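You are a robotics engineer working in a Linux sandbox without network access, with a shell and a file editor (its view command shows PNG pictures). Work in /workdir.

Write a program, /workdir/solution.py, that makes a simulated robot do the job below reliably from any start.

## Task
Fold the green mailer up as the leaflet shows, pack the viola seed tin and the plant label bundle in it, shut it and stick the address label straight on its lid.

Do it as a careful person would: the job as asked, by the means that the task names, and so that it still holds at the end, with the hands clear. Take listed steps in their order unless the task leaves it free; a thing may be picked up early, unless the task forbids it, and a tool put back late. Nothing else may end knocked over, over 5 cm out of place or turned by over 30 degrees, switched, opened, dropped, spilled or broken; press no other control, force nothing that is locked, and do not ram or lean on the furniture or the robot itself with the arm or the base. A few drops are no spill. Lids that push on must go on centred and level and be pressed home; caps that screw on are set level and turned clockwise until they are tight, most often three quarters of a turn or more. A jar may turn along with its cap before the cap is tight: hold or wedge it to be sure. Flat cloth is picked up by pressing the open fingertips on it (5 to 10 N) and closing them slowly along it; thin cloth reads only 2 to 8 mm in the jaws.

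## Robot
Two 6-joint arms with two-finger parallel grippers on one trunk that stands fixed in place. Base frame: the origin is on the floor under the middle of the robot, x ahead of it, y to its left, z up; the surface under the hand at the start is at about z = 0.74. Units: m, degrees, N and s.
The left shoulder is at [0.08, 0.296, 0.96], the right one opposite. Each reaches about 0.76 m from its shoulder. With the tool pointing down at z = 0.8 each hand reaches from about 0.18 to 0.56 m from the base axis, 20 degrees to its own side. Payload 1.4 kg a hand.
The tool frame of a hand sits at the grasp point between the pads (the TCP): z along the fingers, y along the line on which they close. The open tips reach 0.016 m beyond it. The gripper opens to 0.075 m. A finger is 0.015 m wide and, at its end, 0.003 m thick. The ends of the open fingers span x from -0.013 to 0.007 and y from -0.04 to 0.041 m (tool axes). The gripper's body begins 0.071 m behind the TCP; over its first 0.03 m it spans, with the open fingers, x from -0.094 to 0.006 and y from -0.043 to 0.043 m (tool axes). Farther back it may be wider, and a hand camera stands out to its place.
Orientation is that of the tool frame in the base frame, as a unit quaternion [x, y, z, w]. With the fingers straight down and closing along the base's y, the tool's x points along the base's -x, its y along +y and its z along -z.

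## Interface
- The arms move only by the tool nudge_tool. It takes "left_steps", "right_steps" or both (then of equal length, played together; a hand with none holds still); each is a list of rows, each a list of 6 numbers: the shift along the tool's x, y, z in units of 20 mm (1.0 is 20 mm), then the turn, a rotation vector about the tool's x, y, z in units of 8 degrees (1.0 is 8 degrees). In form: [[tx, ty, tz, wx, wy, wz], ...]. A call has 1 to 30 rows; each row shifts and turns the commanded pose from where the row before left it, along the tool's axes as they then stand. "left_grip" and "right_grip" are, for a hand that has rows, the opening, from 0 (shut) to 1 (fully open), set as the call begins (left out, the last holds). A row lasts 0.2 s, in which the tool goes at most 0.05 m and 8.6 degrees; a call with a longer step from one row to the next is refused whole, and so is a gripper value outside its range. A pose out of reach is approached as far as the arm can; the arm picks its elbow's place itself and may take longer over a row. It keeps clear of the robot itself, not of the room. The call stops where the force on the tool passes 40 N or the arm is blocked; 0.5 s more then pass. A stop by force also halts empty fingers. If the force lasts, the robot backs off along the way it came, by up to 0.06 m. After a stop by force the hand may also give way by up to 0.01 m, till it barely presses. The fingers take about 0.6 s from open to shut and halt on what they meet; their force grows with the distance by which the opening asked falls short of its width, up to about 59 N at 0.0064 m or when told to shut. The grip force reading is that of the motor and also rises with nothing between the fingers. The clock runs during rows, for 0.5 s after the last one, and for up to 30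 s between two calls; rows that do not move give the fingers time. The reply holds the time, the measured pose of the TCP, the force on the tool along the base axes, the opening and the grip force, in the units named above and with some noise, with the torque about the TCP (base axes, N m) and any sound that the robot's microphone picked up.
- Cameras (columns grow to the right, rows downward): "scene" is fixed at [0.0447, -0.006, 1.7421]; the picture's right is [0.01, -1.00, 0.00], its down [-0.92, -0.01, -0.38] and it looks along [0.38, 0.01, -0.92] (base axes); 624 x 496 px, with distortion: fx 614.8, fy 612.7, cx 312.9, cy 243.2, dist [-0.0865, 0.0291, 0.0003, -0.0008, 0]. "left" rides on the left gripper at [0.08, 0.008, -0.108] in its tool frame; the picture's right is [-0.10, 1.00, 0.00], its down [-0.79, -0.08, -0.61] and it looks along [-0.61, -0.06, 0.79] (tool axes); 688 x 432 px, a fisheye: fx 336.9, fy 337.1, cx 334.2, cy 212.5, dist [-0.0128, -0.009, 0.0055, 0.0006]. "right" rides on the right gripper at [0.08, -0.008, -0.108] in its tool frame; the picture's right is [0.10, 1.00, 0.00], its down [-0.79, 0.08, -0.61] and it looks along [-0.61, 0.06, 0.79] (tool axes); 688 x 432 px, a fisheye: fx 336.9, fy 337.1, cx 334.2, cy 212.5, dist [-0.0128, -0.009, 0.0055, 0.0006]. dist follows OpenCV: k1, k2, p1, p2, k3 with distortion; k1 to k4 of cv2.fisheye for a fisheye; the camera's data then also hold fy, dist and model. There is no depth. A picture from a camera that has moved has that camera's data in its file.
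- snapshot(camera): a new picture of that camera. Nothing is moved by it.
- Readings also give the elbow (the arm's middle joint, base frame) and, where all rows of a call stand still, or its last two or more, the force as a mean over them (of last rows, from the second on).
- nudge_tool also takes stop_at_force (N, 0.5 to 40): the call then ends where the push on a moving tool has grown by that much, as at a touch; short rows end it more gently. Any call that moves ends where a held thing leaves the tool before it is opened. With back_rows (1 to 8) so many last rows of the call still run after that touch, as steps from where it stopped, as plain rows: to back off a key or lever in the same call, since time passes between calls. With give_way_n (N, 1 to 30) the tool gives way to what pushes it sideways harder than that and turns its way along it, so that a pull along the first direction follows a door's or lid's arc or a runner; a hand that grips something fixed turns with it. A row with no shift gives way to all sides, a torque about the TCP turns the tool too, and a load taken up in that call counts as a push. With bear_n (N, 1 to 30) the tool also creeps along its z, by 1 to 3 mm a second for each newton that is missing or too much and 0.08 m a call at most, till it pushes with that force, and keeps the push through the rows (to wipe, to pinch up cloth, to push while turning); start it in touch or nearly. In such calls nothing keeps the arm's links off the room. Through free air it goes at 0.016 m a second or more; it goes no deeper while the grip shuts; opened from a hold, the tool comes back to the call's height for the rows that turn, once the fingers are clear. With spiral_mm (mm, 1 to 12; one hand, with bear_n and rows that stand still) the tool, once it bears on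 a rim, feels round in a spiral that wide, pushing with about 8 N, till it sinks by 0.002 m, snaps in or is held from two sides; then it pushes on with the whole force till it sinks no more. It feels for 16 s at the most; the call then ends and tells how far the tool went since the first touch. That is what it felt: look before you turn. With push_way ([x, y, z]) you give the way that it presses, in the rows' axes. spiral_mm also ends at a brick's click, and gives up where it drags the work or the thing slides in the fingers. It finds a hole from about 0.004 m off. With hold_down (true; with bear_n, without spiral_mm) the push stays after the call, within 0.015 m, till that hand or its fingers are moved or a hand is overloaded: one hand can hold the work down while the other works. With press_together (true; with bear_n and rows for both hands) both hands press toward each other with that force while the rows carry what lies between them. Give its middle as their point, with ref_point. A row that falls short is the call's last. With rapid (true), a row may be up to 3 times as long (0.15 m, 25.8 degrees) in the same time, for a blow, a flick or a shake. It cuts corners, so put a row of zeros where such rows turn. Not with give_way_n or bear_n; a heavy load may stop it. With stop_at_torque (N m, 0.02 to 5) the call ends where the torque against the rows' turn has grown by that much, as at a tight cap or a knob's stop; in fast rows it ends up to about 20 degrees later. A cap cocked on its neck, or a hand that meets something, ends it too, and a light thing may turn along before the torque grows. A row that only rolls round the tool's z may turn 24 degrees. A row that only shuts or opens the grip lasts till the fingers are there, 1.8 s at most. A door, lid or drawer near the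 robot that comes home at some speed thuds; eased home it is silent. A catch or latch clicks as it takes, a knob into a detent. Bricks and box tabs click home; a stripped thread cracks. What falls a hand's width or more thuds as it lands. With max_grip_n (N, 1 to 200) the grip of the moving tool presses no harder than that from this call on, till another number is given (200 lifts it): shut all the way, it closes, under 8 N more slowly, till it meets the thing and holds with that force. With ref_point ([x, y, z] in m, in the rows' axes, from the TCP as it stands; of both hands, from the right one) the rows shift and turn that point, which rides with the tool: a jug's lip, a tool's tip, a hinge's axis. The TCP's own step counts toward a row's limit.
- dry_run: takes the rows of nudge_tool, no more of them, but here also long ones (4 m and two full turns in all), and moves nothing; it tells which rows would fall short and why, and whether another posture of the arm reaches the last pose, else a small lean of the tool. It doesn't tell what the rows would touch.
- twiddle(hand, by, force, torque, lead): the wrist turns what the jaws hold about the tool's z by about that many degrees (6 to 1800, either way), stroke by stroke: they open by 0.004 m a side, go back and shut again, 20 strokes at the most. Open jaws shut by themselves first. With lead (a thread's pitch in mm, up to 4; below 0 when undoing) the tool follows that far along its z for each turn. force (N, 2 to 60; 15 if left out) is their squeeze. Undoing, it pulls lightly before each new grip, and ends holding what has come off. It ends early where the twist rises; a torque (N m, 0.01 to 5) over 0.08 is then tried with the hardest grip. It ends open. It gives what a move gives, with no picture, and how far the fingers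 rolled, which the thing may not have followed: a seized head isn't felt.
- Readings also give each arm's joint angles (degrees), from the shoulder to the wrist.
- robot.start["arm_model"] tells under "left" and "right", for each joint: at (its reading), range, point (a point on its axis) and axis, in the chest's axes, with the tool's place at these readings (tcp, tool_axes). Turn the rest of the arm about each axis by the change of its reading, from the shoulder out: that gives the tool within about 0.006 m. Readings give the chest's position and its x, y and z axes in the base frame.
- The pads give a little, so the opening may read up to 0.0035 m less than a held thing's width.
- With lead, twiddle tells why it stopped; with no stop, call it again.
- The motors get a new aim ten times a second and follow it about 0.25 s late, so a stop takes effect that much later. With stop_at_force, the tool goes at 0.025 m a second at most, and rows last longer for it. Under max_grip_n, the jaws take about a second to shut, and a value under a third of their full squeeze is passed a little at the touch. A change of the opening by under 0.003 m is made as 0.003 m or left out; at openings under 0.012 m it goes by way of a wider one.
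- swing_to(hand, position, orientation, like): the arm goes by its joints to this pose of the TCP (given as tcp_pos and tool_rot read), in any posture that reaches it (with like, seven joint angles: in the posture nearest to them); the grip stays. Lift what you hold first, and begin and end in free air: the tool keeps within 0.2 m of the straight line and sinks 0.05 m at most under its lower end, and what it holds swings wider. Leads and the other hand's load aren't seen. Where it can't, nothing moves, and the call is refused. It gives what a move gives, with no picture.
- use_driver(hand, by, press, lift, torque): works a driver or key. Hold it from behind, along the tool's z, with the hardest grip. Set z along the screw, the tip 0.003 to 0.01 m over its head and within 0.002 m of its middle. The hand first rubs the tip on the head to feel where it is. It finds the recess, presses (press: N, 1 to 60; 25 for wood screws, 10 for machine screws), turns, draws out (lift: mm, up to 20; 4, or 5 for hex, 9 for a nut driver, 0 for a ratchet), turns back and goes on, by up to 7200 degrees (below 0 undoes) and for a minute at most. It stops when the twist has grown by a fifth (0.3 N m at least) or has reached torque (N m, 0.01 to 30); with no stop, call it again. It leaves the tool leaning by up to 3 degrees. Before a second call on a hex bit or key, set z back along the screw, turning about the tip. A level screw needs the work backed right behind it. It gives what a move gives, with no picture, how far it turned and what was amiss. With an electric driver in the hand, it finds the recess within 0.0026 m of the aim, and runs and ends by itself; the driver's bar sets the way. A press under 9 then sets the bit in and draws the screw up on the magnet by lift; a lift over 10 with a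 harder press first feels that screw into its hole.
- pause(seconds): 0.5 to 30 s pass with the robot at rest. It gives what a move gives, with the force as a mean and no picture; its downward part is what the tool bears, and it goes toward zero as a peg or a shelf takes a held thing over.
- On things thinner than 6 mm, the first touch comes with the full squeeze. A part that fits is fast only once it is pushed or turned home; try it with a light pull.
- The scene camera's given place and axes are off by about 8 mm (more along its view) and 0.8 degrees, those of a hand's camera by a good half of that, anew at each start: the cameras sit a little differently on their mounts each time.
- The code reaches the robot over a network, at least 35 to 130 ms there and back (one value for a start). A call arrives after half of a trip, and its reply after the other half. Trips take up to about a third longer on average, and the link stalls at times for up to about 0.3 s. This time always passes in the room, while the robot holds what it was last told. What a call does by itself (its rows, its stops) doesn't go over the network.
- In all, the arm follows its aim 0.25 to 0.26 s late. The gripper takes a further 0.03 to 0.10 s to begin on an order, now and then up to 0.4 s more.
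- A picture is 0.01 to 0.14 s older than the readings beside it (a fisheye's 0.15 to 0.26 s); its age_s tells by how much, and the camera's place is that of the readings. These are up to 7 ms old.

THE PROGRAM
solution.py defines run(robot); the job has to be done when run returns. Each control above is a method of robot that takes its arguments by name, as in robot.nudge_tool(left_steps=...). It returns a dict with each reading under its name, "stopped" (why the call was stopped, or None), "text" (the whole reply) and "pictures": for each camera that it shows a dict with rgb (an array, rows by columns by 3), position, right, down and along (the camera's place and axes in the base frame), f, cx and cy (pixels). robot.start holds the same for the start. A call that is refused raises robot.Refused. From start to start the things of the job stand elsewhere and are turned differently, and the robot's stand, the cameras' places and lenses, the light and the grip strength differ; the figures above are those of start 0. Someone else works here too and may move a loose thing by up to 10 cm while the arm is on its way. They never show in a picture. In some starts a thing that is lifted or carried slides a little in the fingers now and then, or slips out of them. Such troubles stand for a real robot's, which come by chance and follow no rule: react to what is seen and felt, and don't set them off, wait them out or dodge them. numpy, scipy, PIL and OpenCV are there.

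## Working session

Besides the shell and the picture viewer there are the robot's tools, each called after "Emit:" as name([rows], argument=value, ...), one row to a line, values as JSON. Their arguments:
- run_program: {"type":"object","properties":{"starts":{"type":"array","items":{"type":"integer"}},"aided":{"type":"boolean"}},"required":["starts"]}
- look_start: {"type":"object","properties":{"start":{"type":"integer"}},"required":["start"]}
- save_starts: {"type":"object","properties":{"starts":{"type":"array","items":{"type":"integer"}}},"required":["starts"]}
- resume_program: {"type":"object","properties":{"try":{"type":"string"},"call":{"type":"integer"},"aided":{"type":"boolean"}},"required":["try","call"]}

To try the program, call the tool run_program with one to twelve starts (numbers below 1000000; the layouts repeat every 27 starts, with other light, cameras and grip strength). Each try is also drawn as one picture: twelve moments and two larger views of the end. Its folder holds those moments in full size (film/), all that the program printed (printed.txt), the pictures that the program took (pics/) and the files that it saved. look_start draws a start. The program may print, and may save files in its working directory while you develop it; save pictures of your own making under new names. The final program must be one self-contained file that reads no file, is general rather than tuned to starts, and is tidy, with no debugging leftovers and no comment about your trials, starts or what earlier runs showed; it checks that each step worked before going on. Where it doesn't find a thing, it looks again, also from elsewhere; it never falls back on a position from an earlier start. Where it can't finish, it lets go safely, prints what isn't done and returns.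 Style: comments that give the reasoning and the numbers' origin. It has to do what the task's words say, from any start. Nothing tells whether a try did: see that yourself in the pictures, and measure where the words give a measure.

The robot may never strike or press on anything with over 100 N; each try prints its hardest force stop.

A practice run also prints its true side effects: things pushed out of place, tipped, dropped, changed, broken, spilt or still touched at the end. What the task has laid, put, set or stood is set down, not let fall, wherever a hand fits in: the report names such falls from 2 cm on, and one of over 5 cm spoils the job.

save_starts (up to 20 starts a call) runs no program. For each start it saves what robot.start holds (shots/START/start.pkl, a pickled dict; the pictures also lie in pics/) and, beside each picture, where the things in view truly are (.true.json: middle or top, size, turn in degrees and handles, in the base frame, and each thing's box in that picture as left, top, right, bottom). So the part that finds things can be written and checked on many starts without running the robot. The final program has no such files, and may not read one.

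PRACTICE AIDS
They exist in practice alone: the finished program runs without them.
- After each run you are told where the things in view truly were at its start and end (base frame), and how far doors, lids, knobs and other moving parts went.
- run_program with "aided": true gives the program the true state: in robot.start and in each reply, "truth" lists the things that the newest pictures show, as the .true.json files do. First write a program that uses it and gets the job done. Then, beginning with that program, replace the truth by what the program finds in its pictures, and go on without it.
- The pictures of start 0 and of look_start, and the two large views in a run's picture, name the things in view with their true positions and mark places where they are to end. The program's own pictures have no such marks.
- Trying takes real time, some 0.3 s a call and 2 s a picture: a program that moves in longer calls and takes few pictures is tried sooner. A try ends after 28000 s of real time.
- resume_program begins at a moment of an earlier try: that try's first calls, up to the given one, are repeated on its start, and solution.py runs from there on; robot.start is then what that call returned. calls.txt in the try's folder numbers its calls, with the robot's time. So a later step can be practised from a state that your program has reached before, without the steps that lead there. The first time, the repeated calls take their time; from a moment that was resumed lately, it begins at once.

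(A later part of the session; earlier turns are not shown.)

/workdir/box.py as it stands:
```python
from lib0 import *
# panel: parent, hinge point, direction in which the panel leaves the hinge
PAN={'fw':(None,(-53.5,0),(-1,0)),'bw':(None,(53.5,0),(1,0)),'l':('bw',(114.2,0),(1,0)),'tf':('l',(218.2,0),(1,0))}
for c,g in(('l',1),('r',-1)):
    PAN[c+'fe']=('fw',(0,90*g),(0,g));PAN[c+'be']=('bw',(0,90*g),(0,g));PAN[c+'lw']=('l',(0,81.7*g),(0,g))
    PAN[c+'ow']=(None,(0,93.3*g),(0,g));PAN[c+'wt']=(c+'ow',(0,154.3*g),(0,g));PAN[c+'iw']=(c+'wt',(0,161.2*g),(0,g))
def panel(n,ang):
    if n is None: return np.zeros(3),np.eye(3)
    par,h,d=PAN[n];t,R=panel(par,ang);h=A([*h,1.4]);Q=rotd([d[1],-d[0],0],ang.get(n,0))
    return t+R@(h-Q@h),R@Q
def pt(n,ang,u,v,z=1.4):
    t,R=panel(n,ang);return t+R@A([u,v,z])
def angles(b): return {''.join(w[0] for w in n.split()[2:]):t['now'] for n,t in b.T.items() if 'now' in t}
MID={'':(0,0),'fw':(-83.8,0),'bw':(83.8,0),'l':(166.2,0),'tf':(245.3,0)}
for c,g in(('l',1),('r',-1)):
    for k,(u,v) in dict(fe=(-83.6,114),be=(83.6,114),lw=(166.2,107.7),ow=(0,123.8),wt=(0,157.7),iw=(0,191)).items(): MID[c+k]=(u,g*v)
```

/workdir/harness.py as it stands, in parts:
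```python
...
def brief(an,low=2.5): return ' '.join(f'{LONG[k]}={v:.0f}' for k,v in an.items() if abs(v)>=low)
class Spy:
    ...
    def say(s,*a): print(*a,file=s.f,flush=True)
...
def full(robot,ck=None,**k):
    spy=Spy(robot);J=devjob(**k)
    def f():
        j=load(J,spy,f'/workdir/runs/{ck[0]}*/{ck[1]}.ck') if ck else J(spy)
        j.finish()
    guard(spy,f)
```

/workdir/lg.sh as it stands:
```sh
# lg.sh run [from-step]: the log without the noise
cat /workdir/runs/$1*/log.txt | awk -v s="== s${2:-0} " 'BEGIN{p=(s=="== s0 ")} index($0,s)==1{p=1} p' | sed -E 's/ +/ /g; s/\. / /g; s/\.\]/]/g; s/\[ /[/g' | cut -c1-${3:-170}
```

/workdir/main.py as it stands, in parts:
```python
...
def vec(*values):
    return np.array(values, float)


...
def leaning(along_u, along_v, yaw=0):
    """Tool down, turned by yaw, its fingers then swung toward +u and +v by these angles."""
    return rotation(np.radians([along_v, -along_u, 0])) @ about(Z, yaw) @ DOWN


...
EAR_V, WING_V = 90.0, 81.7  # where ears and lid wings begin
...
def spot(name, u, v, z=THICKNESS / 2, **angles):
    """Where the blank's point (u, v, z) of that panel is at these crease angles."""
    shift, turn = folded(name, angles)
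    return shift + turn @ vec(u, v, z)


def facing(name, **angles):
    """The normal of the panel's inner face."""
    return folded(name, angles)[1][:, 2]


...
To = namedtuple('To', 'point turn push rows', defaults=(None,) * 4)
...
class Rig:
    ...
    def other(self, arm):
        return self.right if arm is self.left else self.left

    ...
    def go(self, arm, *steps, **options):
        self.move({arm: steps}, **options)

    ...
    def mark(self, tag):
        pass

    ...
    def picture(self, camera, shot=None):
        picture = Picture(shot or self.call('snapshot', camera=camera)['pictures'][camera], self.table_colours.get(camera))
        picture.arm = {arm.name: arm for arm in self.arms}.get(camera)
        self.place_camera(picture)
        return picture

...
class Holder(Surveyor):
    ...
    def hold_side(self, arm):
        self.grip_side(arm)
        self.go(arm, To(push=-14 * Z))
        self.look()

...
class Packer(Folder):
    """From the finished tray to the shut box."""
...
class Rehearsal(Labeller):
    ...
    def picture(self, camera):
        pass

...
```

View /workdir/v/a.png

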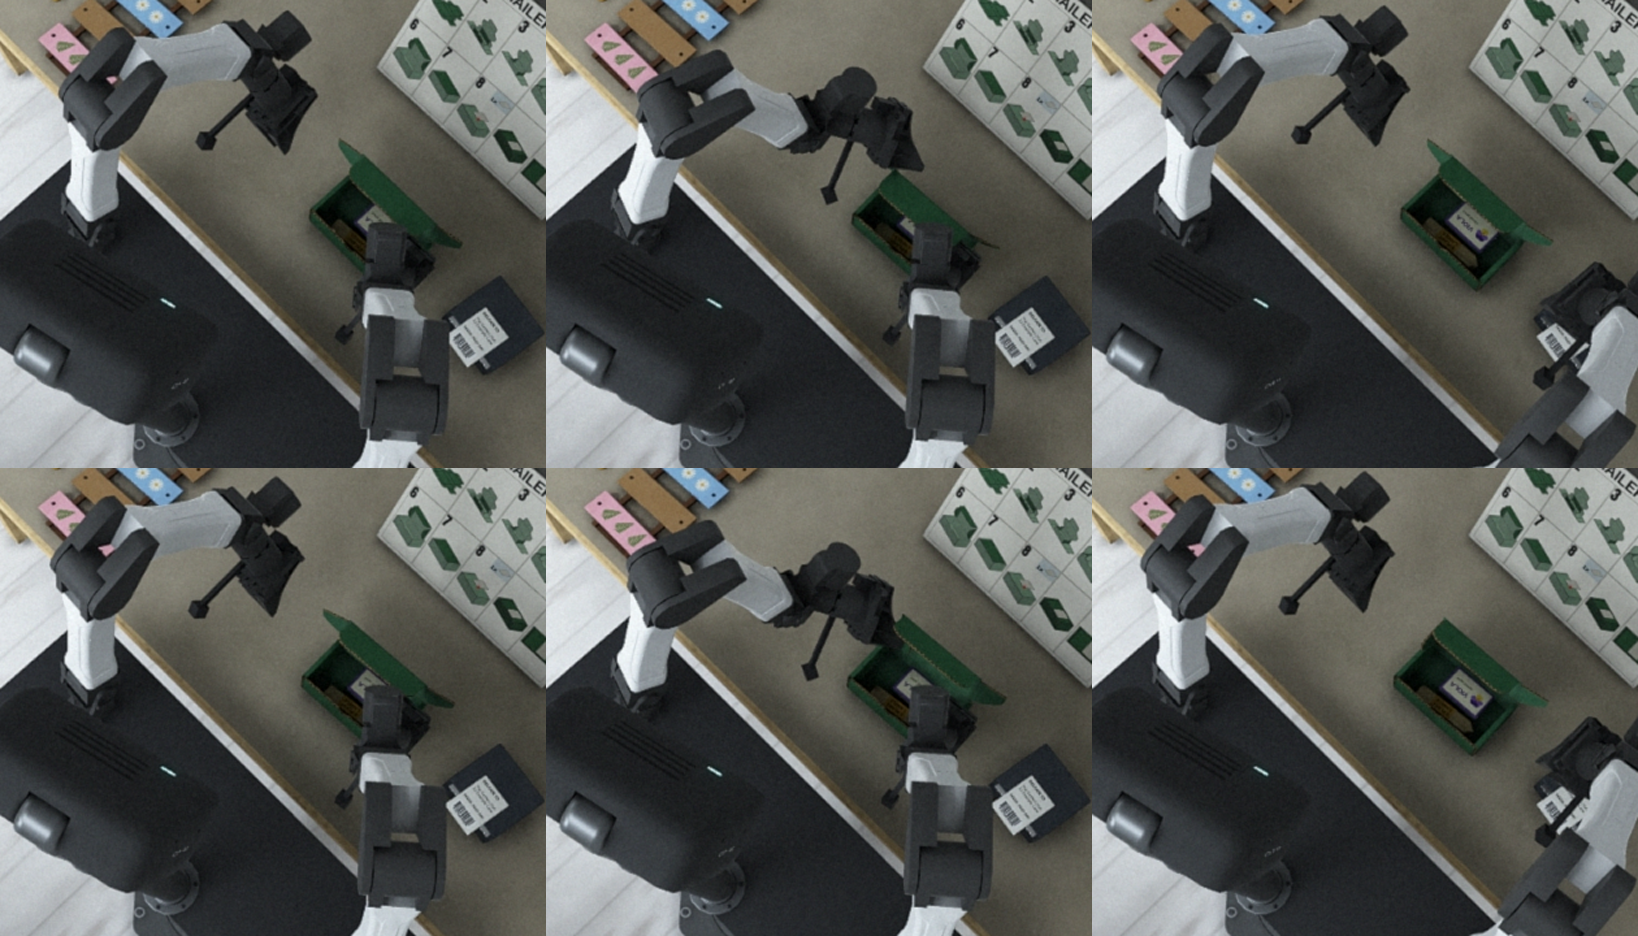

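```bash
cd /workdir && sh lg.sh 121_start320 12 200 | head -12; sh lg.sh 119_start139 11 200 | head -24; cat w1.py; grep -h " wing " runs/12[01]_*/log.txt runs/11[5-9]_*/log.txt 2>/dev/null | grep -v "==" | grep -v TROUBLE | sed -E 's/ +/ /g; s/\. / /g; s/\.\]/]/g; s/\[ /[/g' | sed -E 's/(liw|riw|rwt|lwt|fw|bw|tf)=-?[0-9]+ //g' | cut -c1-120
```

```text
== s12 fold the right wing call 534 clock 1005.0 MB 486
538 pinched fw=89 llw=87 rwt=92 | d [0 -3] 0 L[-14 89 32][1 0 2]g8.9
541 LOOK [389 4 -3] fw=92 bw=91 llw=92 rwt=82
544 wing l=12 fw=89 rlw=8 llw=87 tf=60 rwt=92 | d [-5 0] -3 L[-18 90 27][-3 -3 -3]g8.9 R[59 58 139][28 6 22]g0.0
552 LOOK [387 6 -4] fw=92 l=0 tf=57 rwt=82
552 TROUBLE While trying to fold the right wing: the crease wing_r is at 6 degrees.
570 LOOK [386 5 -4] 
574 pinched fw=89 rwt=92 riw=87 | d [0 -5] 0 L[-13 87 32][2 -2 2]g8.9
577 LOOK [388 0 -5] rwt=82 riw=98
580 wing l=-5 rlw=146 rwt=92 riw=87 | d [-2 1] 0 L[-19 90 27][-2 -4 -3]g8.9 R[36 51 124][10 -1 10]g0.0
588 LOOK [391 0 -4] fw=92 rlw=88 rwt=82 riw=98
== s13 shut the lid call 588 clock 1113.8 MB 486
== s11 fold the left wing call 488 clock 901.4 MB 478
492 pinched riw=87 rwt=94 | d [-1 4] 0 R[-13 87 30][2 -2 0]g8.8
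495 LOOK [396 2 -5] tf=75 rwt=82 riw=98
498 wing llw=17 riw=86 rwt=94 tf=63 bw=91 l=14 fw=89 | d [0 1] 1 L[61 61 141][36 9 28]g0.0 R[-14 88 27][-1 -4 -3]g8.8
506 LOOK [395 5 -4] fw=92 l=5 tf=71 rwt=82 riw=98 ERR tf=71(58)
506 TROUBLE While trying to fold the left wing: the crease wing is at 17 degrees.
524 LOOK [395 6 -4] tf=64 ERR tf=64(58)
528 pinched riw=87 rwt=93 | d [-1 3] 0 R[-13 88 31][2 -1 1]g8.8
531 LOOK [395 9 -4] tf=61 rwt=82 riw=98
534 wing llw=150 riw=87 rwt=94 tf=58 l=0 | d [-0 1] 0 L[31 50 122][10 -2 10]g0.0 R[-16 89 28][-2 -3 -2]g8.8
542 LOOK [395 8 -5] l=3 llw=91 rwt=82 riw=98
== s12 fold the right wing call 542 clock 1011.1 MB 478
546 pinched llw=87 rwt=92 | d [-1 -2] 0 L[-13 88 31][2 -1 1]g8.8
549 LOOK [397 4 -5] tf=62 llw=93 rwt=82
552 wing llw=87 rwt=92 tf=58 l=0 rlw=150 | d [-3 1] 0 L[-18 89 27][-1 -4 -3]g8.8 R[35 51 122][10 -1 8]g0.0
560 LOOK [395 5 -5] l=6 llw=89 rlw=89 rwt=82
== s13 shut the lid call 560 clock 1053.0 MB 478
 plan [395 5 -5] Lj2=6
 plan -> [380 30 4]
565 pinched llw=87 rwt=92 | d [0 -2] 0 L[-13 88 30][2 -1 0]g8.8
573 LOOK [379 29 4] llw=90 rwt=82
576 press llw=87 rwt=92 tf=119 l=17 | d [0 -0] 0 L[18 7 141][-12 3 -15]g39.9
578 43 l=25 | d [0 -0] 0 L[-3 5 127][10 1 3]g40.3
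 ! 579 stopped in row 4 (left hand): the held thing left the tool; the commanded pose is now the measured one
import pickle,glob,sys,re
for d in sorted(glob.glob('runs/10[346]_*')+glob.glob('runs/111_*')):
    try: L=pickle.load(open(d+'/logs.pkl','rb'))
    except Exception: continue
    txt=open(d+'/log.txt').read();c={int(a):int(b) for a,b in re.findall(r'== s(\d+) .*call (\d+)',txt)}
    if 13 not in c: continue
    out=[]
    for side,s in(('left',11),('right',12)):
        v=[(n,t['now']) for name,k,r,n in L if name=='snapshot' for t in r.get('truth',[]) if t['name']==f'green mailer {side} lid wing' and 'now' in t]
        b=[a for n,a in v if n<c[s]][-1:];m=[a for n,a in v if c[s]<=n<c[s+1]];e=[a for n,a in v if c[s]<=n<=c[13]+3][-1:]
        out.append(f'{side[0]} {b[0]:4.0f} {max(m):4.0f} {e[0]:4.0f}')
    lk=re.findall(r'LOOK.*',txt[txt.index('== s11'):txt.index('== s13')])
    got=' '.join(re.findall(r'[lr]lw=\d+(?=\s|$)',' '.join(lk)))
    p=re.search(r' press .*?tf=(\d+)',txt[txt.index('== s13'):])
    print(d[5:].ljust(12),*out,'press',p and p.group(1),'|',got)
574 wing llw=150 l=-6 | d [-1 0] 0 L[41 51 125][10 -1 10]g0.0 R[-17 90 27][0 -2 -3]g8.8
605 wing llw=87 l=-6 rlw=152 | d [-1 -0] -1 L[-12 92 28][2 -2 -2]g8.8 R[38 50 124][8 -2 8]g0.0
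506 wing l=-6 llw=150 | d [-2 1] 0 L[40 50 123][9 -2 8]g0.0 R[-14 90 29][1 -4 -1]g9.0
524 wing rlw=150 l=-6 llw=88 | d [-3 1] 0 L[-16 92 29][0 -1 -1]g9.0 R[39 50 125][9 -2 9]g0.0
526 wing l=-6 llw=155 | d [-0 1] 0 L[41 51 121][9 -1 5]g0.0 R[-17 86 26][-3 -2 -4]g8.9
544 wing l=12 rlw=8 llw=87 | d [-5 0] -3 L[-18 90 27][-3 -3 -3]g8.9 R[59 58 139][28 6 22]g0.0
580 wing l=-5 rlw=146 | d [-2 1] 0 L[-19 90 27][-2 -4 -3]g8.9 R[36 51 124][10 -1 10]g0.0
514 wing l=-2 llw=156 | d [-0 2] 0 L[36 49 123][9 -3 8]g0.0 R[-17 92 28][-3 -3 -2]g9.0
532 wing l=5 llw=86 rlw=154 | d [0 0] 0 L[-14 92 29][6 -2 -1]g8.7 R[35 48 121][6 -4 6]g0.0
502 wing llw=149 l=-6 | d [1 2] 0 L[36 49 123][5 -3 8]g0.0 R[-15 91 29][0 0 -1]g8.8
520 wing llw=88 rlw=152 l=-6 | d [1 0] 0 L[-19 90 27][-2 -5 -3]g8.8 R[39 49 125][9 -3 9]g0.0
514 wing l=16 | d [-8 -1] 3 L[54 53 138][28 1 25]g0.0 R[-15 89 25][0 -5 -5]g9.0
550 wing l=15 llw=8 | d [-8 -3] 3 L[52 60 137][30 8 25]g0.0 R[-17 90 27][-1 -3 -3]g9.0
586 wing l=14 llw=10 | d [-8 -4] 2 L[53 59 139][31 7 27]g0.0 R[-15 91 29][1 -4 -1]g9.0
622 wing l=-0 llw=149 | d [-4 -5] 0 L[31 51 121][9 -1 9]g0.0 R[-16 92 29][0 -2 -1]g9.0
640 wing l=-1 rlw=146 | d [-3 -2] 0 L[-15 91 28][0 -5 -2]g8.7 R[33 51 122][9 -1 9]g0.0
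517 wing l=-4 llw=152 | d [0 2] 0 L[37 52 123][7 0 8]g0.0 R[-19 89 27][-5 -1 -3]g8.9
535 wing l=3 rlw=153 | d [-0 -0] 1 L[-18 92 29][0 -1 -1]g8.8 R[35 51 124][6 -1 9]g0.0
505 wing l=-2 llw=153 | d [0 1] 0 L[36 49 121][9 -3 7]g0.0 R[-15 90 27][0 -1 -3]g8.9
523 wing l=-2 llw=82 rlw=150 | d [-1 -1] 0 L[-14 91 28][3 -5 -2]g8.9 R[35 51 121][8 -1 6]g0.0
496 wing llw=155 l=-6 | d [-0 3] 0 L[38 47 124][8 -5 8]g0.0 R[-21 89 25][-3 -3 -5]g9.1
514 wing llw=87 rlw=155 l=1 | d [1 1] 0 L[-16 93 28][0 -3 -2]g8.7 R[40 49 122][8 -3 5]g0.0
594 wing l=-3 llw=152 | d [1 1] 0 L[38 52 124][9 0 9]g0.0 R[-14 90 27][0 0 -3]g8.9
625 wing l=-3 rlw=155 | d [-0 -0] 0 L[-15 89 30][1 -1 0]g8.9 R[37 50 122][9 -2 8]g0.0
502 wing l=-3 llw=149 | d [1 0] 0 L[33 51 121][4 -1 6]g0.0 R[-18 90 29][-3 -2 -1]g9.0
520 wing rlw=146 l=-3 | d [-0 -1] 0 L[-20 93 27][-3 -2 -3]g9.0 R[33 51 123][5 -1 8]g0.0
498 wing llw=160 l=-7 | d [-0 3] 0 L[42 48 123][10 -4 7]g0.0 R[-19 88 25][-3 1 -5]g9.0
516 wing llw=87 rlw=147 l=-6 | d [-0 2] 0 L[-12 95 29][4 -2 -1]g8.8 R[38 52 124][9 0 9]g0.0
517 wing llw=151 l=-1 | d [-0 1] 1 L[36 50 123][8 -2 8]g0.0 R[-16 88 29][-2 -3 -1]g9.0
535 wing llw=87 rlw=148 l=-1 | d [-2 1] 0 L[-18 88 27][-2 -3 -3]g8.7 R[34 52 121][8 0 7]g0.0
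622 wing l=-0 llw=151 | d [-0 1] 0 L[34 49 124][8 -3 11]g0.0 R[-16 91 29][0 -2 -1]g9.0
640 wing l=-1 rlw=149 llw=87 | d [-0 1] 0 L[-16 93 31][-1 0 1]g8.8 R[33 50 122][8 -2 9]g0.0
534 wing l=-6 llw=151 | d [0 1] 0 L[39 51 122][8 -1 6]g0.0 R[-16 91 29][-1 0 -1]g9.2
552 wing rlw=157 llw=87 | d [-1 -0] 0 L[-17 93 26][-1 0 -4]g8.7 R[37 50 123][7 -2 7]g0.0
543 wing l=0 llw=156 | d [-0 -2] 0 L[35 50 122][10 -2 10]g0.0 R[-17 91 27][-2 0 -3]g8.8
561 wing rlw=162 llw=86 | d [-1 -4] 0 L[-19 91 25][-2 1 -5]g8.8 R[32 48 121][8 -4 8]g0.0
504 wing llw=154 l=-1 | d [-1 0] 0 L[34 49 125][7 -4 11]g0.0 R[-20 89 28][-6 -1 -2]g8.9
522 wing llw=86 l=-1 rlw=150 | d [-0 -1] 0 L[-17 93 30][-1 -1 0]g8.9 R[33 51 122][7 -1 9]g0.0
503 wing l=-6 llw=153 | d [-1 3] 0 L[39 48 124][7 -4 8]g0.0 R[-17 90 25][-2 0 -5]g9.0
521 wing rlw=153 l=-6 llw=87 | d [-3 1] -1 L[-17 91 29][-1 -2 -1]g9.0 R[38 50 123][7 -2 7]g0.0
503 wing llw=151 l=-6 | d [0 2] 0 L[37 50 125][6 -2 10]g0.0 R[-19 90 27][-4 1 -3]g9.3
521 wing rlw=154 | d [1 1] -1 L[-18 92 28][-2 -2 -2]g8.7 R[37 51 122][6 -1 6]g0.0
482 wing l=-6 llw=152 | d [-1 2] 0 L[39 50 123][7 -2 7]g0.0 R[-17 93 27][-3 -1 -3]g8.8
500 wing rlw=151 l=-6 | d [-1 1] 0 L[-17 92 29][0 -1 -1]g8.8 R[39 49 124][9 -3 8]g0.0
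498 wing llw=17 l=14 | d [0 1] 1 L[61 61 141][36 9 28]g0.0 R[-14 88 27][-1 -4 -3]g8.8
534 wing llw=150 l=0 | d [-0 1] 0 L[31 50 122][10 -2 10]g0.0 R[-16 89 28][-2 -3 -2]g8.8
552 wing llw=87 l=0 rlw=150 | d [-3 1] 0 L[-18 89 27][-1 -4 -3]g8.8 R[35 51 122][10 -1 8]g0.0
506 wing l=-5 llw=150 | d [1 -1] 0 L[40 52 125][10 0 10]g0.0 R[-16 90 29][-2 -2 -1]g9.0
524 wing rlw=146 l=-4 | d [-0 -1] 0 L[-15 92 30][2 0 0]g9.0 R[36 52 123][6 0 7]g0.0
486 wing l=2 llw=152 | d [-0 1] 0 L[30 48 122][7 -4 11]g0.0 R[-17 91 27][-1 0 -3]g9.0
504 wing rlw=152 l=1 | d [-0 -0] 0 L[-17 93 30][-1 0 0]g9.0 R[32 51 121][9 -1 9]g0.0
580 wing llw=152 l=-1 | d [0 0] 0 L[34 51 122][8 -2 8]g0.0 R[-15 90 29][1 0 -1]g8.7
611 wing llw=87 l=-1 rlw=150 | d [-1 -0] -1 L[-18 91 27][-2 -2 -3]g8.7 R[34 50 122][8 -2 8]g0.0
```

```bash
cd /workdir && cat > solution.py <<'F'
import sys;sys.path.insert(0,'/workdir')
from harness import *
import main
def fold_wing(self, arm, farthest=145):
    self.hold_side(self.other(arm))
    now = self.angles(arm)
    self.robot.say('now',brief(now,0))
    def behind(angle, share=1.0, off=4):
        angles = dict(back=now['back'], lid=now['lid'] + 4 * share * np.cos(np.radians(angle)), wing=angle)
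        return To(spot('wing', 166, WING_V + 40, -off, **angles), leaning(np.interp(angle, (0, 150), (-5, 38)), -50), 4 * share * facing('wing', **angles))
    start, clear = behind(min(0, now['wing']), 0, 26), behind(80, 0, 20).point
    self.go(arm, To(vec(10, 200, 140), start.turn), To(start.point + vec(3, 45, 30)), start, gap=0, still=1)
    self.mark('start');self.picture(arm.name)
    for a in np.linspace(8, farthest, 15)[:10]:
        self.go(arm, behind(a));self.mark(f'a{a:.0f}');self.picture(arm.name)
    raise Stop
main.Packer.fold_wing=fold_wing
def run(robot): full(robot,('121_start323','s11'),until=11,troubles=2)
F
```

```text
(no output)
```

Emit:
resume_program(try="121_start323", call=504, aided=true)

```text
start 323: the program ran to its end; ended at 926 s after 0 calls; force stops 1, the hardest at 40 N; side effects: none; picture: runs/122_start323/film.png
truly, at the start (base frame, m): green mailer middle [0.283, 0.176, 0.741], turned -91.0 degrees; viola seed tin middle [0.284, 0.469, 0.748], turned -146.0 degrees; green mailer inside top [0.287, 0.176, 0.743], turned -91.0 degrees; plant label bundle middle [0.423, 0.414, 0.748], turned 161.0 degrees; address label middle [0.389, -0.252, 0.815], turned -101.0 degrees; green mailer right wall top middle [0.281, 0.019, 0.741], turned to 0.0 degrees (shut 90.0, open 0.0); green mailer right inner wall middle [0.28, -0.015, 0.741], turned to 0.0 degrees (shut 90.0, open 0.0); green mailer right outer wall middle [0.281, 0.052, 0.741], turned to -0.0 degrees (shut 90.0, open 0.0); green mailer right front ear middle [0.199, 0.064, 0.741], turned to -0.0 degrees (shut 90.0, open 0.0); green mailer right back ear middle [0.364, 0.062, 0.741], turned to 0.0 degrees (shut 90.0, open 0.0); green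 mailer left wall top middle [0.286, 0.334, 0.741], turned to 0.0 degrees (shut 90.0, open 0.0); green mailer left outer wall middle [0.285, 0.3, 0.741], turned to -0.0 degrees (shut 90.0, open 0.0); green mailer left inner wall middle [0.286, 0.368, 0.741], turned to 0.0 degrees (shut 90.0, open 0.0); green mailer left back ear middle [0.368, 0.288, 0.741], turned to 0.0 degrees (shut 90.0, open 0.0); green mailer left front ear middle [0.202, 0.291, 0.741], turned to -0.0 degrees (shut 90.0, open 0.0); green mailer front wall middle [0.199, 0.178, 0.741], turned to -0.0 degrees (shut 90.0, open 0.0)
truly, at the end (base frame, m): green mailer middle [0.409, -0.004, 0.741], turned -92.0 degrees; viola seed tin middle [0.433, -0.012, 0.751], turned 89.0 degrees; green mailer inside top [0.413, -0.004, 0.743], turned -92.0 degrees; plant label bundle middle [0.383, -0.008, 0.751], turned 91.0 degrees; address label middle [0.389, -0.252, 0.815], turned -101.0 degrees; label feeder middle [0.429, -0.26, 0.777], turned -101.0 degrees; green mailer right lid wing middle [0.463, -0.109, 0.855], turned to -16.3 degrees (shut 90.0, open 0.0); green mailer left lid wing middle [0.462, 0.099, 0.855], turned to 1.4 degrees (shut 90.0, open 0.0); green mailer right wall top middle [0.407, -0.094, 0.802], turned to 93.0 degrees (shut 90.0, open 0.0); green mailer left wall top middle [0.412, 0.086, 0.803], turned to 75.3 degrees (shut 90.0, open 0.0); green mailer right outer wall middle [0.407, -0.098, 0.772], turned to 89.6 degrees (shut 90.0, open 0.0); green mailer right front ear middle [0.376, -0.093, 0.771], turned to 89.5 degrees (shut 90.0, open 0.0); green mailer left outer wall middle [0.412, 0.089, 0.772], turned to 89.7 degrees (shut 90.0, open 0.0); green mailer left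 front ear middle [0.381, 0.087, 0.771], turned to 89.5 degrees (shut 90.0, open 0.0); green mailer right inner wall middle [0.407, -0.09, 0.772], turned to 86.3 degrees (shut 90.0, open 0.0); green mailer left inner wall middle [0.412, 0.082, 0.774], turned to 103.8 degrees (shut 90.0, open 0.0)
truly, parts that move: green mailer right wall top turns from 90 (shut) to 0 (open) degrees: 0 at the start, -0.2 to 99.3 on the way, 93 at the end; green mailer right inner wall turns from 90 (shut) to 0 (open) degrees: 0 at the start, -0.1 to 109.7 on the way, 86.3 at the end; green mailer right outer wall turns from 90 (shut) to 0 (open) degrees: -0 at the start, -0.1 to 90.4 on the way, 89.6 at the end; green mailer right front ear turns from 90 (shut) to 0 (open) degrees: -0 at the start, -27.9 to 155.6 on the way, 89.5 at the end; green mailer right back ear turns from 90 (shut) to 0 (open) degrees: 0 at the start, -25.8 to 161.5 on the way, 89.5 at the end; green mailer left wall top turns from 90 (shut) to 0 (open) degrees: 0 at the start, -0.3 to 82.2 on the way, 75.3 at the end; green mailer left outer wall turns from 90 (shut) to 0 (open) degrees: -0 at the start, -4.3 to 90.6 on the way, 89.7 at the end; green mailer left inner wall turns from 90 (shut) to 0 (open) degrees: 0 at the start, -0.1 to 109.6 on the way, 103.8 at the end
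```

```bash
cd /workdir && cat runs/122_start323/log.txt | cut -c1-250; cat runs/122_start323/printed.txt; cat src/A_job.py
```

```text
== s11 fold the left wing call 504 clock 0 MB 104
now fw=92 bw=90 l=5 tf=73 lfe=90 lbe=90 llw=2 low=90 lwt=82 liw=98
# ---------------------------------------------------------------------------- the whole job

NOMINAL = (400, 0, 0)
POSE_TICKS = np.arange(260, 471, 10), np.arange(-195, 196, 15), np.arange(-36, 37, 4)
POSES, POSE_SHAPE = grid(*POSE_TICKS), tuple(map(len, POSE_TICKS))
# The room wanted at each joint's ends, and how much a degree less counts. A straight elbow has no
# reach left for a push; a wrist at its end merely holds the hand askew, which does no harm up to 30 degrees.
EASY_LOW, EASY_HIGH = JOINT_LOW + np.radians([5, 5, 25, 5, 5, 0]), JOINT_HIGH - np.radians([5, 5, 3, 5, 5, 0])
JOINT_WEIGHT = vec(1, 1, 0.35, 0.5, 0.5, 0.15)


def placed(points, poses):
    """Points of the mailer at its nominal pose, with the mailer at each of these poses."""
    axes = Rotation.from_euler('z', poses[:, 2:], degrees=True).as_matrix()
    return (points - flat_frame(*NOMINAL)[0]) @ axes.transpose(0, 2, 1) + (poses * [1, 1, 0] + TABLE_Z * Z)[:, None]


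def thinned(rows, step):
    """One row from each cell of that size."""
    return np.unique(np.rint(rows / step), axis=0, return_index=True)[1]


def cell_of(poses):
    cells = np.rint((poses - POSES[0]) / [ticks[1] - ticks[0] for ticks in POSE_TICKS]).astype(int)
    return np.ravel_multi_index(np.moveaxis(cells, -1, 0), POSE_SHAPE, mode='clip')


def steps_from(pose, free):
    """How many cells away each pose is, going through free ones only."""
    steps = np.full(POSE_SHAPE, np.inf)
    steps.flat[cell_of(pose)] = 0
    for _ in range(60):
        steps = np.minimum(steps, np.where(free.reshape(POSE_SHAPE), ndimage.minimum_filter(steps, 3) + 1, np.inf))
    return steps.ravel()


class Rehearsal(Labeller):
    """Goes through a step without the robot, to tell what it would be like with the mailer elsewhere."""

    def __init__(self, job, step, *arguments):
        self.__dict__.update(job.__dict__)
        self.left, self.right = self.arms = copy(job.left), copy(job.right)
        self.mailer, self.notes = Mailer(NOMINAL, job.mailer.angles), {arm: [] for arm in self.arms}
        self.card = [self.mailer.dots()]
        self.move({arm: [READY._replace(push=0)] for arm in self.arms}, gap=OPEN / 2)
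        step(self, *[getattr(self, a.name) if isinstance(a, Arm) else a for a in arguments])

    def move(self, paths, frame=None, tip=TIP, gap=None, **_):
        for arm, steps in paths.items():
            arm.gap = arm.gap if gap is None else gap
            for step in steps:
                end, tool, arm.push = arm.goal(step, frame or self.mailer.frame, arm.mirror @ tip)
                arm.aim = tcp, _ = end - tool @ arm.mirror @ tip, tool
                arm.q = arm.joints_for(tcp, tool)
                fingers = [[x, side * (arm.gap / 2 + y), z, r] for x, y, z, r in FINGER_BALLS for side in (-1, 1)]
                balls = np.vstack([fingers, HAND_BALLS])
                balls[:, :3] = tcp + balls[:, :3] @ tool.T
                self.notes[arm].append((tcp, tool, balls, chest_guards(*arm.command(arm.q, arm.push, arm.mirror @ tip))))

    def look(self, *_):
        self.mailer, self.expected = self.mailer.with_angles(**self.expected), {}
        self.card.append(self.mailer.dots())

    def picture(self, camera):
        pass

    def sight_at(self, *_):
        return Sighting(1, None, np.zeros(3), 0)

    def press_side(self, arm):
        pass

    def call(self, control, **arguments):
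        pass

    def check(self, ok, complaint):
        pass

    def costs(self, poses, reaching_in=False):
        """For each pose, the sum of the squares of what is lacking in reach and in room."""
        if len(poses) > 600:  # in batches, to spare memory
            return np.concatenate([self.costs(part, reaching_in) for part in np.array_split(poses, 20)])
        card, elbow_room = np.vstack(self.card), 55 * reaching_in
        card = card[thinned(card, 22)]
        lacks = [0.5 * (22 + elbow_room - self.room.clearance(placed(card, poses), elbow_room).min(1)),
                 0.5 * (10 + self.room.lookup(self.room.outside, placed(self.mailer.edges[0, :4, 0], poses)).max(1))]
        turns, standing = Rotation.from_euler('z', poses[:, 2:], degrees=True).as_matrix(), KDTree(self.card[0])
        for arm, notes in self.notes.items():
            tcps, tools, balls, guards = map(np.array, zip(*notes))
            some = thinned(np.c_[tcps, 150 * tools.reshape(-1, 9)], 30)
            hand = placed(tcps[some], poses), turns[:, None] @ tools[some]
            q, motor = arm.joints_for(*hand), arm.motor(*hand)
            beyond = np.degrees(np.maximum(EASY_LOW - q, q - EASY_HIGH)).max(1)
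            lacks += list((JOINT_WEIGHT * beyond + 0.5 * np.maximum(beyond - 32, 0)).T)
            lacks.append(0.5 * (14 - arm.chest_room(placed(guards[some].reshape(-1, 3), poses).reshape(len(poses), -1, 4, 3)).min(1)))
            balls = balls.reshape(-1, 4)
            balls = balls[thinned(balls, 16)]
            for room in ((self.room.clearance(placed(balls[:, :3], poses)) - balls[:, 3]).min(1),
                         self.room.clearance(motor).min(1) - MOTOR_RADIUS):
                lacks.append(0.5 * (10 - room) + 0.5 * np.maximum(-room, 0))  # a real knock counts double
            # Where the motor stands depends on the way to the shoulder, so it may meet the upright lid.
            beside_lid = (motor - (poses * [1, 1, 0] + TABLE_Z * Z)[:, None]) @ turns + self.mailer.frame[0]
            lacks.append(0.5 * (4 + 11 * reaching_in + MOTOR_RADIUS - standing.query(beside_lid, distance_upper_bound=50)[0].min(1)))
            pressing = balls[balls[:, 2] < TABLE_Z + 12, :3]
            lacks.append(0.5 * (15 + self.room.lookup(self.room.outside, placed(pressing, poses)).max(1, initial=-99)))
        self.lacks = np.maximum(lacks, 0)
        return (self.lacks ** 2).sum(0)


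class Job(Labeller):

    def __init__(self, robot):
        super().__init__(robot)
        self.done = []

    def place_for(self, step, options, reaching_in=False):
        """Shift the mailer to where that step has reach and room enough, unless it has so here.
        options are the arguments that the step may be given, each with a cost of its own; the best
        of them is returned."""
        for thing in self.loose:
            self.notice(thing, self.pictures, 130)
        self.room.update(self.pictures)
        needs, costs = [(Rehearsal(self, step, *option), extra) for option, extra in options.items()], None
        for patience in (9, 30, 80, np.inf):  # each further shift has to be worth more
            staying = [need.costs(self.mailer.pose[None], reaching_in)[0] + extra for need, extra in needs]
            self.planned(needs[np.argmin(staying)][0], self.mailer.pose, reaching_in)
            if min(staying) < patience:
                break
            if costs is None:  # a shift misses by about a cell, so the neighbours count too
                costs = np.min([ndimage.uniform_filter(need.costs(POSES, reaching_in).reshape(POSE_SHAPE), 3) + extra
                                for need, extra in needs], 0).ravel()
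            if not self.shift(costs, min(staying) - patience):
                break
        return list(options)[np.argmin(staying)]

    def shift(self, costs, limit):
        """To the pose that costs least, round what is in the way; not if that costs over the limit."""
        ways = self.ways_to_shift()
        trials = [Rehearsal(self, *way, vec(*NOMINAL)) for way in ways]
        at_end = np.array([trial.costs(POSES) for trial in trials])
        card = trials[0].card[0][thinned(trials[0].card[0], 22)]
        room = self.room.clearance(placed(card, POSES)).min(1)
        free = room >= min(18, room[cell_of(self.mailer.pose)])
        away = steps_from(self.mailer.pose, free)
        costs = costs + at_end.min(0) / 2 + (away / 9) ** 2 + norm((POSES - NOMINAL) / (40, 60, 16)) ** 2
        goal = POSES[costs.argmin()]
        if costs.min() > limit + 3:
            return False
        to_go = steps_from(goal, free) + norm((POSES - goal) / (100, 100, 30))
        for _ in range(3):
            here = self.mailer.pose
            straight = free[cell_of(here + np.linspace(0.15, 1, 12)[:, None, None] * (POSES - here))].all(0)
            efforts = at_end + [trial.costs(here[None]) for trial in trials]
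            best = np.where(straight, to_go + np.sqrt(at_end.min(0)) / 10, np.inf).argmin()
            self.planned(None, POSES[best], goal)
            way, *how = ways[efforts[:, best].argmin()]
            way(self, *how, POSES[best])
            if to_go[best] < 2:
                break
        return True

    def planned(self, *_):
        pass

    def report(self, text):
        print(text)

    def room_at(self, arm, step):
        centres, radii = arm.balls(arm.joints_at(step, self.mailer.frame))
        return (self.room.clearance(centres) - radii).min()

    def withdraw(self):
        """Take the push out, let go of the card and draw the hands back along their fingers, then
        out to the sides. A hand that cannot go yet tries again once the other has gone."""
        for arm in self.arms:
            arm.resync(arm.sent)
        for arm in 2 * sorted(self.arms, key=lambda arm: arm is self.carrier()):
            try:
                self.move({hand: [To(rows=4)] for hand in self.arms})
                point, turn = arm.local(arm.aim, self.mailer.frame, TIP)
                if point[2] < 100 or point[1] < 150 and point[2] < 230:
                    ways = [To(point - back * turn[:, 2] + up * Z) for back, up in ((70, 10), (50, 40), (30, 70))]
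                    self.go(arm, To(rows=2), max(ways, key=lambda way: min(15, self.room_at(arm, way))), stride=12,
                            gap=None if arm is self.carrier() else min(OPEN, arm.gap + 14))
                u, v, z = self.at(arm)
                self.go(arm, To(vec(u, max(v, READY.point[1]), max(z, 100))))
            except Trouble as trouble:
                self.report(f'While backing off: {trouble}.')
                arm.resync(arm.sent)

    def back_off(self):
        """After a mishap the creases may be anywhere, so it takes a good look."""
        if self.room is None:
            return self.park(*self.arms)
        self.withdraw()
        for arm in self.arms:
            self.settle(arm)
        self.look(*self.side_views(*[arm for arm in self.arms if arm is not self.carrier()]), unsure=True)

    def give_up(self):
        if self.room is not None:
            self.withdraw()
            if self.carrier():
                self.put_back()
        self.park(*self.arms)

    def attempt(self, title, step, options, tries=5):
        for count in range(tries):
            try:
                if count:
                    self.back_off()
                if step in (Job.survey, Job.pack, Job.label):  # these see to the mailer's place themselves
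                    step(self, *next(iter(options)))
                else:
                    step(self, *self.place_for(step, options))
                self.done.append(title)
                return
            except Trouble as trouble:
                self.report(f'While trying to {title}: {trouble}.')
        raise Trouble(f'{tries} tries to {title} failed')

    def steps(self):
        """Each with the arguments that it may be given: where there is a choice, either hand."""
        left, right = {(self.left,): 0}, {(self.right,): 0}
        either, now = {**left, **right}, {arm: self.angles(arm) for arm in self.arms}
        open_sides = {(arm,): 0 for arm in self.arms if arm.own('outer') not in self.locked}
        begun = {(arm,): 0 for arm, in open_sides if now[arm]['top'] + now[arm]['inner'] > 12}
        # A wing that was prised up is flattened again by the hand that folds the back wall by it.
        by_wing = {(arm,): 40 * (now[self.other(arm)]['wing'] > 12) for arm in self.arms}
        return [('find everything', Job.survey, {(): 0}),
                ('lift the back wall', Job.lift_back_wall, by_wing),
                ('fold the back wall', Job.overfold_back_wall, by_wing),
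                ('fold the front wall', Job.fold_front_wall, either),
                ('fold the right ears', Job.fold_ears, right),
                ('fold the left ears', Job.fold_ears, left),
                ('fold one side wall', Job.fold_side, begun or open_sides),
                ('fold the other side wall', Job.fold_side, open_sides),
                ('pack the seed tin', Job.pack, {(TIN,): 0}),
                ('pack the label bundle', Job.pack, {(BUNDLE,): 0}),
                ('fold the tuck flap', Job.fold_tuck, either),
                ('fold the left wing', Job.fold_wing, left),
                ('fold the right wing', Job.fold_wing, right),
                ('shut the lid', Job.shut, either),
                ('stick on the label', Job.label, {(): 0})]

    def finish(self):
        try:
            while len(self.done) < len(self.steps()):
                self.attempt(*self.steps()[len(self.done)])
            print('The mailer is folded, packed, shut and labelled.')
        except (Trouble, ArithmeticError, ValueError, cv2.error) as trouble:
            print(f'Giving up: {trouble}. Not done:', ', '.join(title for title, *_ in self.steps() if title not in self.done))
            with suppress(Trouble):
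                self.give_up()


def run(robot):
    Job(robot).finish()
```

```bash
cd /workdir && cat > solution.py <<'F'
import sys;sys.path.insert(0,'/workdir')
from harness import *
import main
old=main.Packer.fold_wing
def fold_wing(self, arm, farthest=145):
    if isinstance(self,Rehearsal): return old(self,arm)
    self.hold_side(self.other(arm))
    now = self.angles(arm)
    self.robot.say('now',brief(now,0))
    def behind(angle, share=1.0, off=4):
        angles = dict(back=now['back'], lid=now['lid'] + 4 * share * np.cos(np.radians(angle)), wing=angle)
        return To(spot('wing', 166, WING_V + 40, -off, **angles), leaning(np.interp(angle, (0, 150), (-5, 38)), -50), 4 * share * facing('wing', **angles))
    start, clear = behind(min(0, now['wing']), 0, 26), behind(80, 0, 20).point
    self.go(arm, To(vec(10, 200, 140), start.turn), To(start.point + vec(3, 45, 30)), start, gap=0, still=1)
    self.mark('start');self.picture(arm.name)
    for a in np.linspace(8, farthest, 15)[:10]:
        self.go(arm, behind(a));self.mark(f'a{a:.0f}');self.picture(arm.name)
    raise Stop
main.Packer.fold_wing=fold_wing
def run(robot): full(robot,('121_start323','s11'),until=11,troubles=2)
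F
```

```text
(no output)
```

Emit:
resume_program(try="121_start323", call=504, aided=true)

```text
start 323: the program ran to its end; ended at 948 s after 40 calls; force stops 0; side effects: sp box flap is still touched; sp box right side is still touched; sp box right inner is still touched; sp box left dust is still touched; picture: runs/123_start323/film.png
truly, at the start (base frame, m): green mailer middle [0.283, 0.176, 0.741], turned -91.0 degrees; viola seed tin middle [0.284, 0.469, 0.748], turned -146.0 degrees; green mailer inside top [0.287, 0.176, 0.743], turned -91.0 degrees; plant label bundle middle [0.423, 0.414, 0.748], turned 161.0 degrees; address label middle [0.389, -0.252, 0.815], turned -101.0 degrees; green mailer right wall top middle [0.281, 0.019, 0.741], turned to 0.0 degrees (shut 90.0, open 0.0); green mailer right inner wall middle [0.28, -0.015, 0.741], turned to 0.0 degrees (shut 90.0, open 0.0); green mailer right outer wall middle [0.281, 0.052, 0.741], turned to -0.0 degrees (shut 90.0, open 0.0); green mailer right front ear middle [0.199, 0.064, 0.741], turned to -0.0 degrees (shut 90.0, open 0.0); green mailer right back ear middle [0.364, 0.062, 0.741], turned to 0.0 degrees (shut 90.0, open 0.0); green mailer left wall top middle [0.286, 0.334, 0.741], turned to 0.0 degrees (shut 90.0, open 0.0); green mailer left outer wall middle [0.285, 0.3, 0.741], turned to -0.0 degrees (shut 90.0, open 0.0); green mailer left inner wall middle [0.286, 0.368, 0.741], turned to 0.0 degrees (shut 90.0, open 0.0); green mailer left back ear middle [0.368, 0.288, 0.741], turned to 0.0 degrees (shut 90.0, open 0.0); green mailer left front ear middle [0.202, 0.291, 0.741], turned to -0.0 degrees (shut 90.0, open 0.0); green mailer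 front wall middle [0.199, 0.178, 0.741], turned to -0.0 degrees (shut 90.0, open 0.0)
truly, at the end (base frame, m): green mailer middle [0.405, 0.001, 0.742], turned -88.0 degrees; viola seed tin middle [0.429, -0.007, 0.752], turned 92.0 degrees; green mailer inside top [0.409, 0.001, 0.743], turned -88.0 degrees; plant label bundle middle [0.379, -0.005, 0.751], turned 95.0 degrees; address label middle [0.389, -0.252, 0.815], turned -101.0 degrees; green mailer right front ear middle [0.377, -0.09, 0.771], turned to 89.5 degrees (shut 90.0, open 0.0); green mailer left lid wing middle [0.434, 0.105, 0.852], turned to 17.0 degrees (shut 90.0, open 0.0); green mailer right inner wall middle [0.407, -0.086, 0.772], turned to 87.1 degrees (shut 90.0, open 0.0); green mailer right outer wall middle [0.407, -0.092, 0.772], turned to 89.8 degrees (shut 90.0, open 0.0); green mailer right wall top middle [0.407, -0.089, 0.802], turned to 93.4 degrees (shut 90.0, open 0.0); green mailer right back ear middle [0.437, -0.088, 0.77], turned to 89.5 degrees (shut 90.0, open 0.0); green mailer left wall top middle [0.402, 0.091, 0.804], turned to 76.2 degrees (shut 90.0, open 0.0); green mailer front wall middle [0.351, -0.001, 0.772], turned to 89.4 degrees (shut 90.0, open 0.0); green mailer lid middle [0.444, 0.002, 0.853], turned to 14.3 degrees (shut 90.0, open 0.0); green mailer right lid wing middle [0.453, -0.102, 0.854], turned to -16.3 degrees (shut 90.0, open 0.0); green mailer left inner wall middle [0.402, 0.087, 0.775], turned to 102.9 degrees (shut 90.0, open 0.0)
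truly, parts that move: green mailer right wall top turns from 90 (shut) to 0 (open) degrees: 0 at the start, 0 to 93.4 on the way, 93.4 at the end; green mailer right inner wall turns from 90 (shut) to 0 (open) degrees: 0 at the start, 0 to 87.5 on the way, 87.1 at the end; green mailer right outer wall turns from 90 (shut) to 0 (open) degrees: -0 at the start, -0 to 89.8 on the way, 89.8 at the end; green mailer right front ear turns from 90 (shut) to 0 (open) degrees: -0 at the start, -0 to 89.5 on the way, 89.5 at the end; green mailer right back ear turns from 90 (shut) to 0 (open) degrees: 0 at the start, 0 to 89.5 on the way, 89.5 at the end; green mailer left wall top turns from 90 (shut) to 0 (open) degrees: 0 at the start, 0 to 76.2 on the way, 76.2 at the end; green mailer left outer wall turns from 90 (shut) to 0 (open) degrees: -0 at the start, -0 to 89.7 on the way, 89.7 at the end; green mailer left inner wall turns from 90 (shut) to 0 (open) degrees: 0 at the start, 0 to 103.8 on the way, 102.9 at the end
```

```bash
cd /workdir && sh lg.sh 123_ 11 200
```

```text
== s11 fold the left wing call 504 clock 0 MB 104
508 pinched lwt=75 rwt=93 riw=88 | d [-2 2] 0 R[-13 85 28][2 -4 -2]g9.0
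511 LOOK [404 -1 -1] lwt=82 rwt=82 riw=98 POSE [3.1 2.5 -0.2]
now fw=90 bw=89 l=6 tf=72 lfe=90 lbe=90 llw=1 low=90 lwt=82 liw=98
513 start lwt=75 rwt=93 riw=87 | d [-3 -3] 0 L[76 119 116][-1 -3 0]g0.0 R[-15 89 25][0 -4 -5]g9.0
516 a8 llw=13 | d [-3 -2] 1 L[38 119 109][-8 -3 -4]g0.0 R[-15 89 25][0 -4 -5]g9.0
519 a18 liw=104 | d [-5 -2] 1 L[35 116 110][-4 -5 -2]g0.0 R[-15 89 25][0 -4 -5]g9.0
522 a28 | d [-6 -2] 2 L[33 114 111][0 -6 -1]g0.0 R[-15 89 25][0 -5 -5]g9.0
525 a37 | d [-6 -1] 2 L[31 109 114][4 -8 3]g0.0 R[-15 89 25][0 -5 -5]g9.0
528 a47 | d [-7 -1] 3 L[31 105 117][9 -8 7]g0.0 R[-15 89 25][0 -5 -5]g9.0
531 a57 | d [-7 -1] 3 L[30 101 119][13 -7 9]g0.0 R[-15 89 25][0 -5 -5]g9.0
534 a67 | d [-7 -1] 3 L[31 98 120][17 -5 11]g0.0 R[-15 89 25][0 -5 -5]g9.0
537 a76 | d [-7 -1] 3 L[32 94 121][20 -2 12]g0.0 R[-15 89 25][0 -5 -5]g9.0
540 a86 l=14 | d [-8 -1] 3 L[32 90 123][22 1 13]g0.0 R[-15 89 25][0 -5 -5]g9.0
543 a96 llw=17 | d [-8 -1] 3 L[35 84 126][25 2 15]g0.0 R[-15 89 25][0 -5 -5]g9.0
```

```bash
cd /workdir && sed -i "s/full(robot,('121_start323','s11'),until=11/full(robot,('121_start320','s12'),until=12/" solution.py && grep "== s12" runs/121_start320/log.txt; grep -E "lwt|rwt" runs/119_start139/log.txt | head -12 | cut -c1-150
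```

```text
== s12 fold the right wing call 534 clock 1005.0 MB 486
198 LOOK [441 -30  -3] rfe=97 lwt=3
274   prised liw=22 lwt=-0 | d [-0.  1.] 0 L[  3 118  90][ -5 -14   0]g75.0 R[ 3 30  6][ 0 -3  3]g40.9
277 LOOK [424 -59  -5] lwt=4 liw=16
283   top low=78 liw=14 lwt=-0 bw=83 row=3 | d [ 0. -2.] 0 L[  1  98 112][1 5 4]g2.3 R[ 4 31  7][ 2 -4  4]g40.9
288 LOOK [425 -60  -5] lbe=102 low=38 lwt=9 liw=11 ERR lwt=9(1) liw=11(18)
293 LOOK [428 -59  -4] fw=91 row=0 ERR lwt=8(1) liw=11(18)
296   arc low=89 lfe=94 liw=51 lwt=89 lbe=92 | d [-2.  1.] 0 L[ 0 96 39][ -3   7 -10]g50.6 R[ -4 129   6][ 0 -1  3]g40.5
301   squeezed liw=111 lwt=69 | d [-1.  0.] 0 L[ 4 89 24][ 4 -1  9]g8.4 R[ -4 129   7][ 0 -1  4]g40.5
304   10 liw=105 lwt=75 | d [-1.  0.] 0 L[ 2 89 20][ 2 -1  6]g9.0 R[ -3 129   7][ 1 -2  4]g40.5
306   16 liw=100 lwt=81 | d [-1.  0.] 0 L[ 0 88 16][ 0 -2  2]g9.2 R[ -3 129   7][ 1 -2  4]g40.5
341 LOOK [400   8   0] l=4 rbe=104 rlw=-15 rwt=3
348   prised riw=24 rwt=38 row=17 | d [-2.  2.] 0 L[-19  89  26][-1 -5 -4]g8.8 R[  3 131  85][-6 -1 -5]g75.0
```

Emit:
resume_program(try="121_start320", call=534, aided=true)

```text
start 320: the program ran to its end; ended at 1027 s after 40 calls; force stops 0; side effects: sp box flap is still touched; sp box right dust is still touched; sp box left side is still touched; sp box left inner is still touched; picture: runs/124_start320/film.png
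truly, at the start (base frame, m): green mailer middle [0.373, -0.06, 0.741], turned -74.0 degrees; viola seed tin middle [0.405, 0.265, 0.748], turned 66.0 degrees; green mailer inside top [0.377, -0.059, 0.743], turned -74.0 degrees; plant label bundle middle [0.557, 0.219, 0.748], turned -26.0 degrees; address label middle [0.483, -0.332, 0.815], turned -90.0 degrees; green mailer right front ear middle [0.324, -0.191, 0.741], turned to -0.0 degrees (shut 90.0, open 0.0); green mailer right outer wall middle [0.406, -0.179, 0.741], turned to -0.0 degrees (shut 90.0, open 0.0); green mailer right wall top middle [0.415, -0.212, 0.741], turned to 0.0 degrees (shut 90.0, open 0.0); green mailer right inner wall middle [0.424, -0.244, 0.741], turned to 0.0 degrees (shut 90.0, open 0.0); green mailer front wall middle [0.292, -0.082, 0.741], turned to 0.0 degrees (shut 90.0, open 0.0); green mailer right back ear middle [0.483, -0.147, 0.741], turned to 0.0 degrees (shut 90.0, open 0.0); green mailer left inner wall middle [0.321, 0.124, 0.741], turned to 0.0 degrees (shut 90.0, open 0.0); green mailer left wall top middle [0.33, 0.092, 0.741], turned to 0.0 degrees (shut 90.0, open 0.0); green mailer left front ear middle [0.263, 0.027, 0.741], turned to -0.0 degrees (shut 90.0, open 0.0); green mailer back wall middle [0.454, -0.037, 0.741], turned to -0.0 degrees (shut 90.0, open 0.0); green mailer left outer wall middle [0.339, 0.06, 0.741], turned to -0.0 degrees (shut 90.0, open 0.0)
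truly, at the end (base frame, m): green mailer middle [0.4, 0.0, 0.742], turned -97.0 degrees; viola seed tin middle [0.423, -0.01, 0.752], turned -97.0 degrees; green mailer inside top [0.404, 0.0, 0.744], turned -97.0 degrees; plant label bundle middle [0.377, 0.009, 0.752], turned -96.0 degrees; address label middle [0.483, -0.332, 0.815], turned -90.0 degrees; green mailer left front ear middle [0.381, 0.094, 0.771], turned to 89.5 degrees (shut 90.0, open 0.0); green mailer right lid wing middle [0.421, -0.105, 0.853], turned to 22.2 degrees (shut 90.0, open 0.0); green mailer left inner wall middle [0.411, 0.087, 0.773], turned to 99.0 degrees (shut 90.0, open 0.0); green mailer left outer wall middle [0.411, 0.093, 0.772], turned to 90.0 degrees (shut 90.0, open 0.0); green mailer left wall top middle [0.411, 0.09, 0.803], turned to 81.4 degrees (shut 90.0, open 0.0); green mailer left back ear middle [0.44, 0.087, 0.77], turned to 89.5 degrees (shut 90.0, open 0.0); green mailer left lid wing middle [0.429, 0.082, 0.849], turned to 85.8 degrees (shut 90.0, open 0.0); green mailer right wall top middle [0.39, -0.089, 0.804], turned to 92.3 degrees (shut 90.0, open 0.0); green mailer front wall middle [0.347, 0.007, 0.772], turned to 89.4 degrees (shut 90.0, open 0.0); green mailer lid middle [0.441, -0.004, 0.854], turned to 11.5 degrees (shut 90.0, open 0.0); green mailer right back ear middle [0.419, -0.092, 0.771], turned to 89.5 degrees (shut 90.0, open 0.0)
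truly, parts that move: green mailer right front ear turns from 90 (shut) to 0 (open) degrees: -0 at the start, -34.2 to 160.4 on the way, 89.5 at the end; green mailer right outer wall turns from 90 (shut) to 0 (open) degrees: -0 at the start, -0.7 to 90.5 on the way, 89.6 at the end; green mailer right wall top turns from 90 (shut) to 0 (open) degrees: 0 at the start, -1.3 to 99.4 on the way, 92.3 at the end; green mailer right inner wall turns from 90 (shut) to 0 (open) degrees: 0 at the start, -1.3 to 111.9 on the way, 86.9 at the end; green mailer front wall turns from 90 (shut) to 0 (open) degrees: 0 at the start, 0 to 148.4 on the way, 89.4 at the end; green mailer right back ear turns from 90 (shut) to 0 (open) degrees: 0 at the start, -27.2 to 158.3 on the way, 89.5 at the end; green mailer left inner wall turns from 90 (shut) to 0 (open) degrees: 0 at the start, -0.1 to 110.3 on the way, 99 at the end; green mailer left wall top turns from 90 (shut) to 0 (open) degrees: 0 at the start, -0.1 to 94.7 on the way, 81.4 at the end
```

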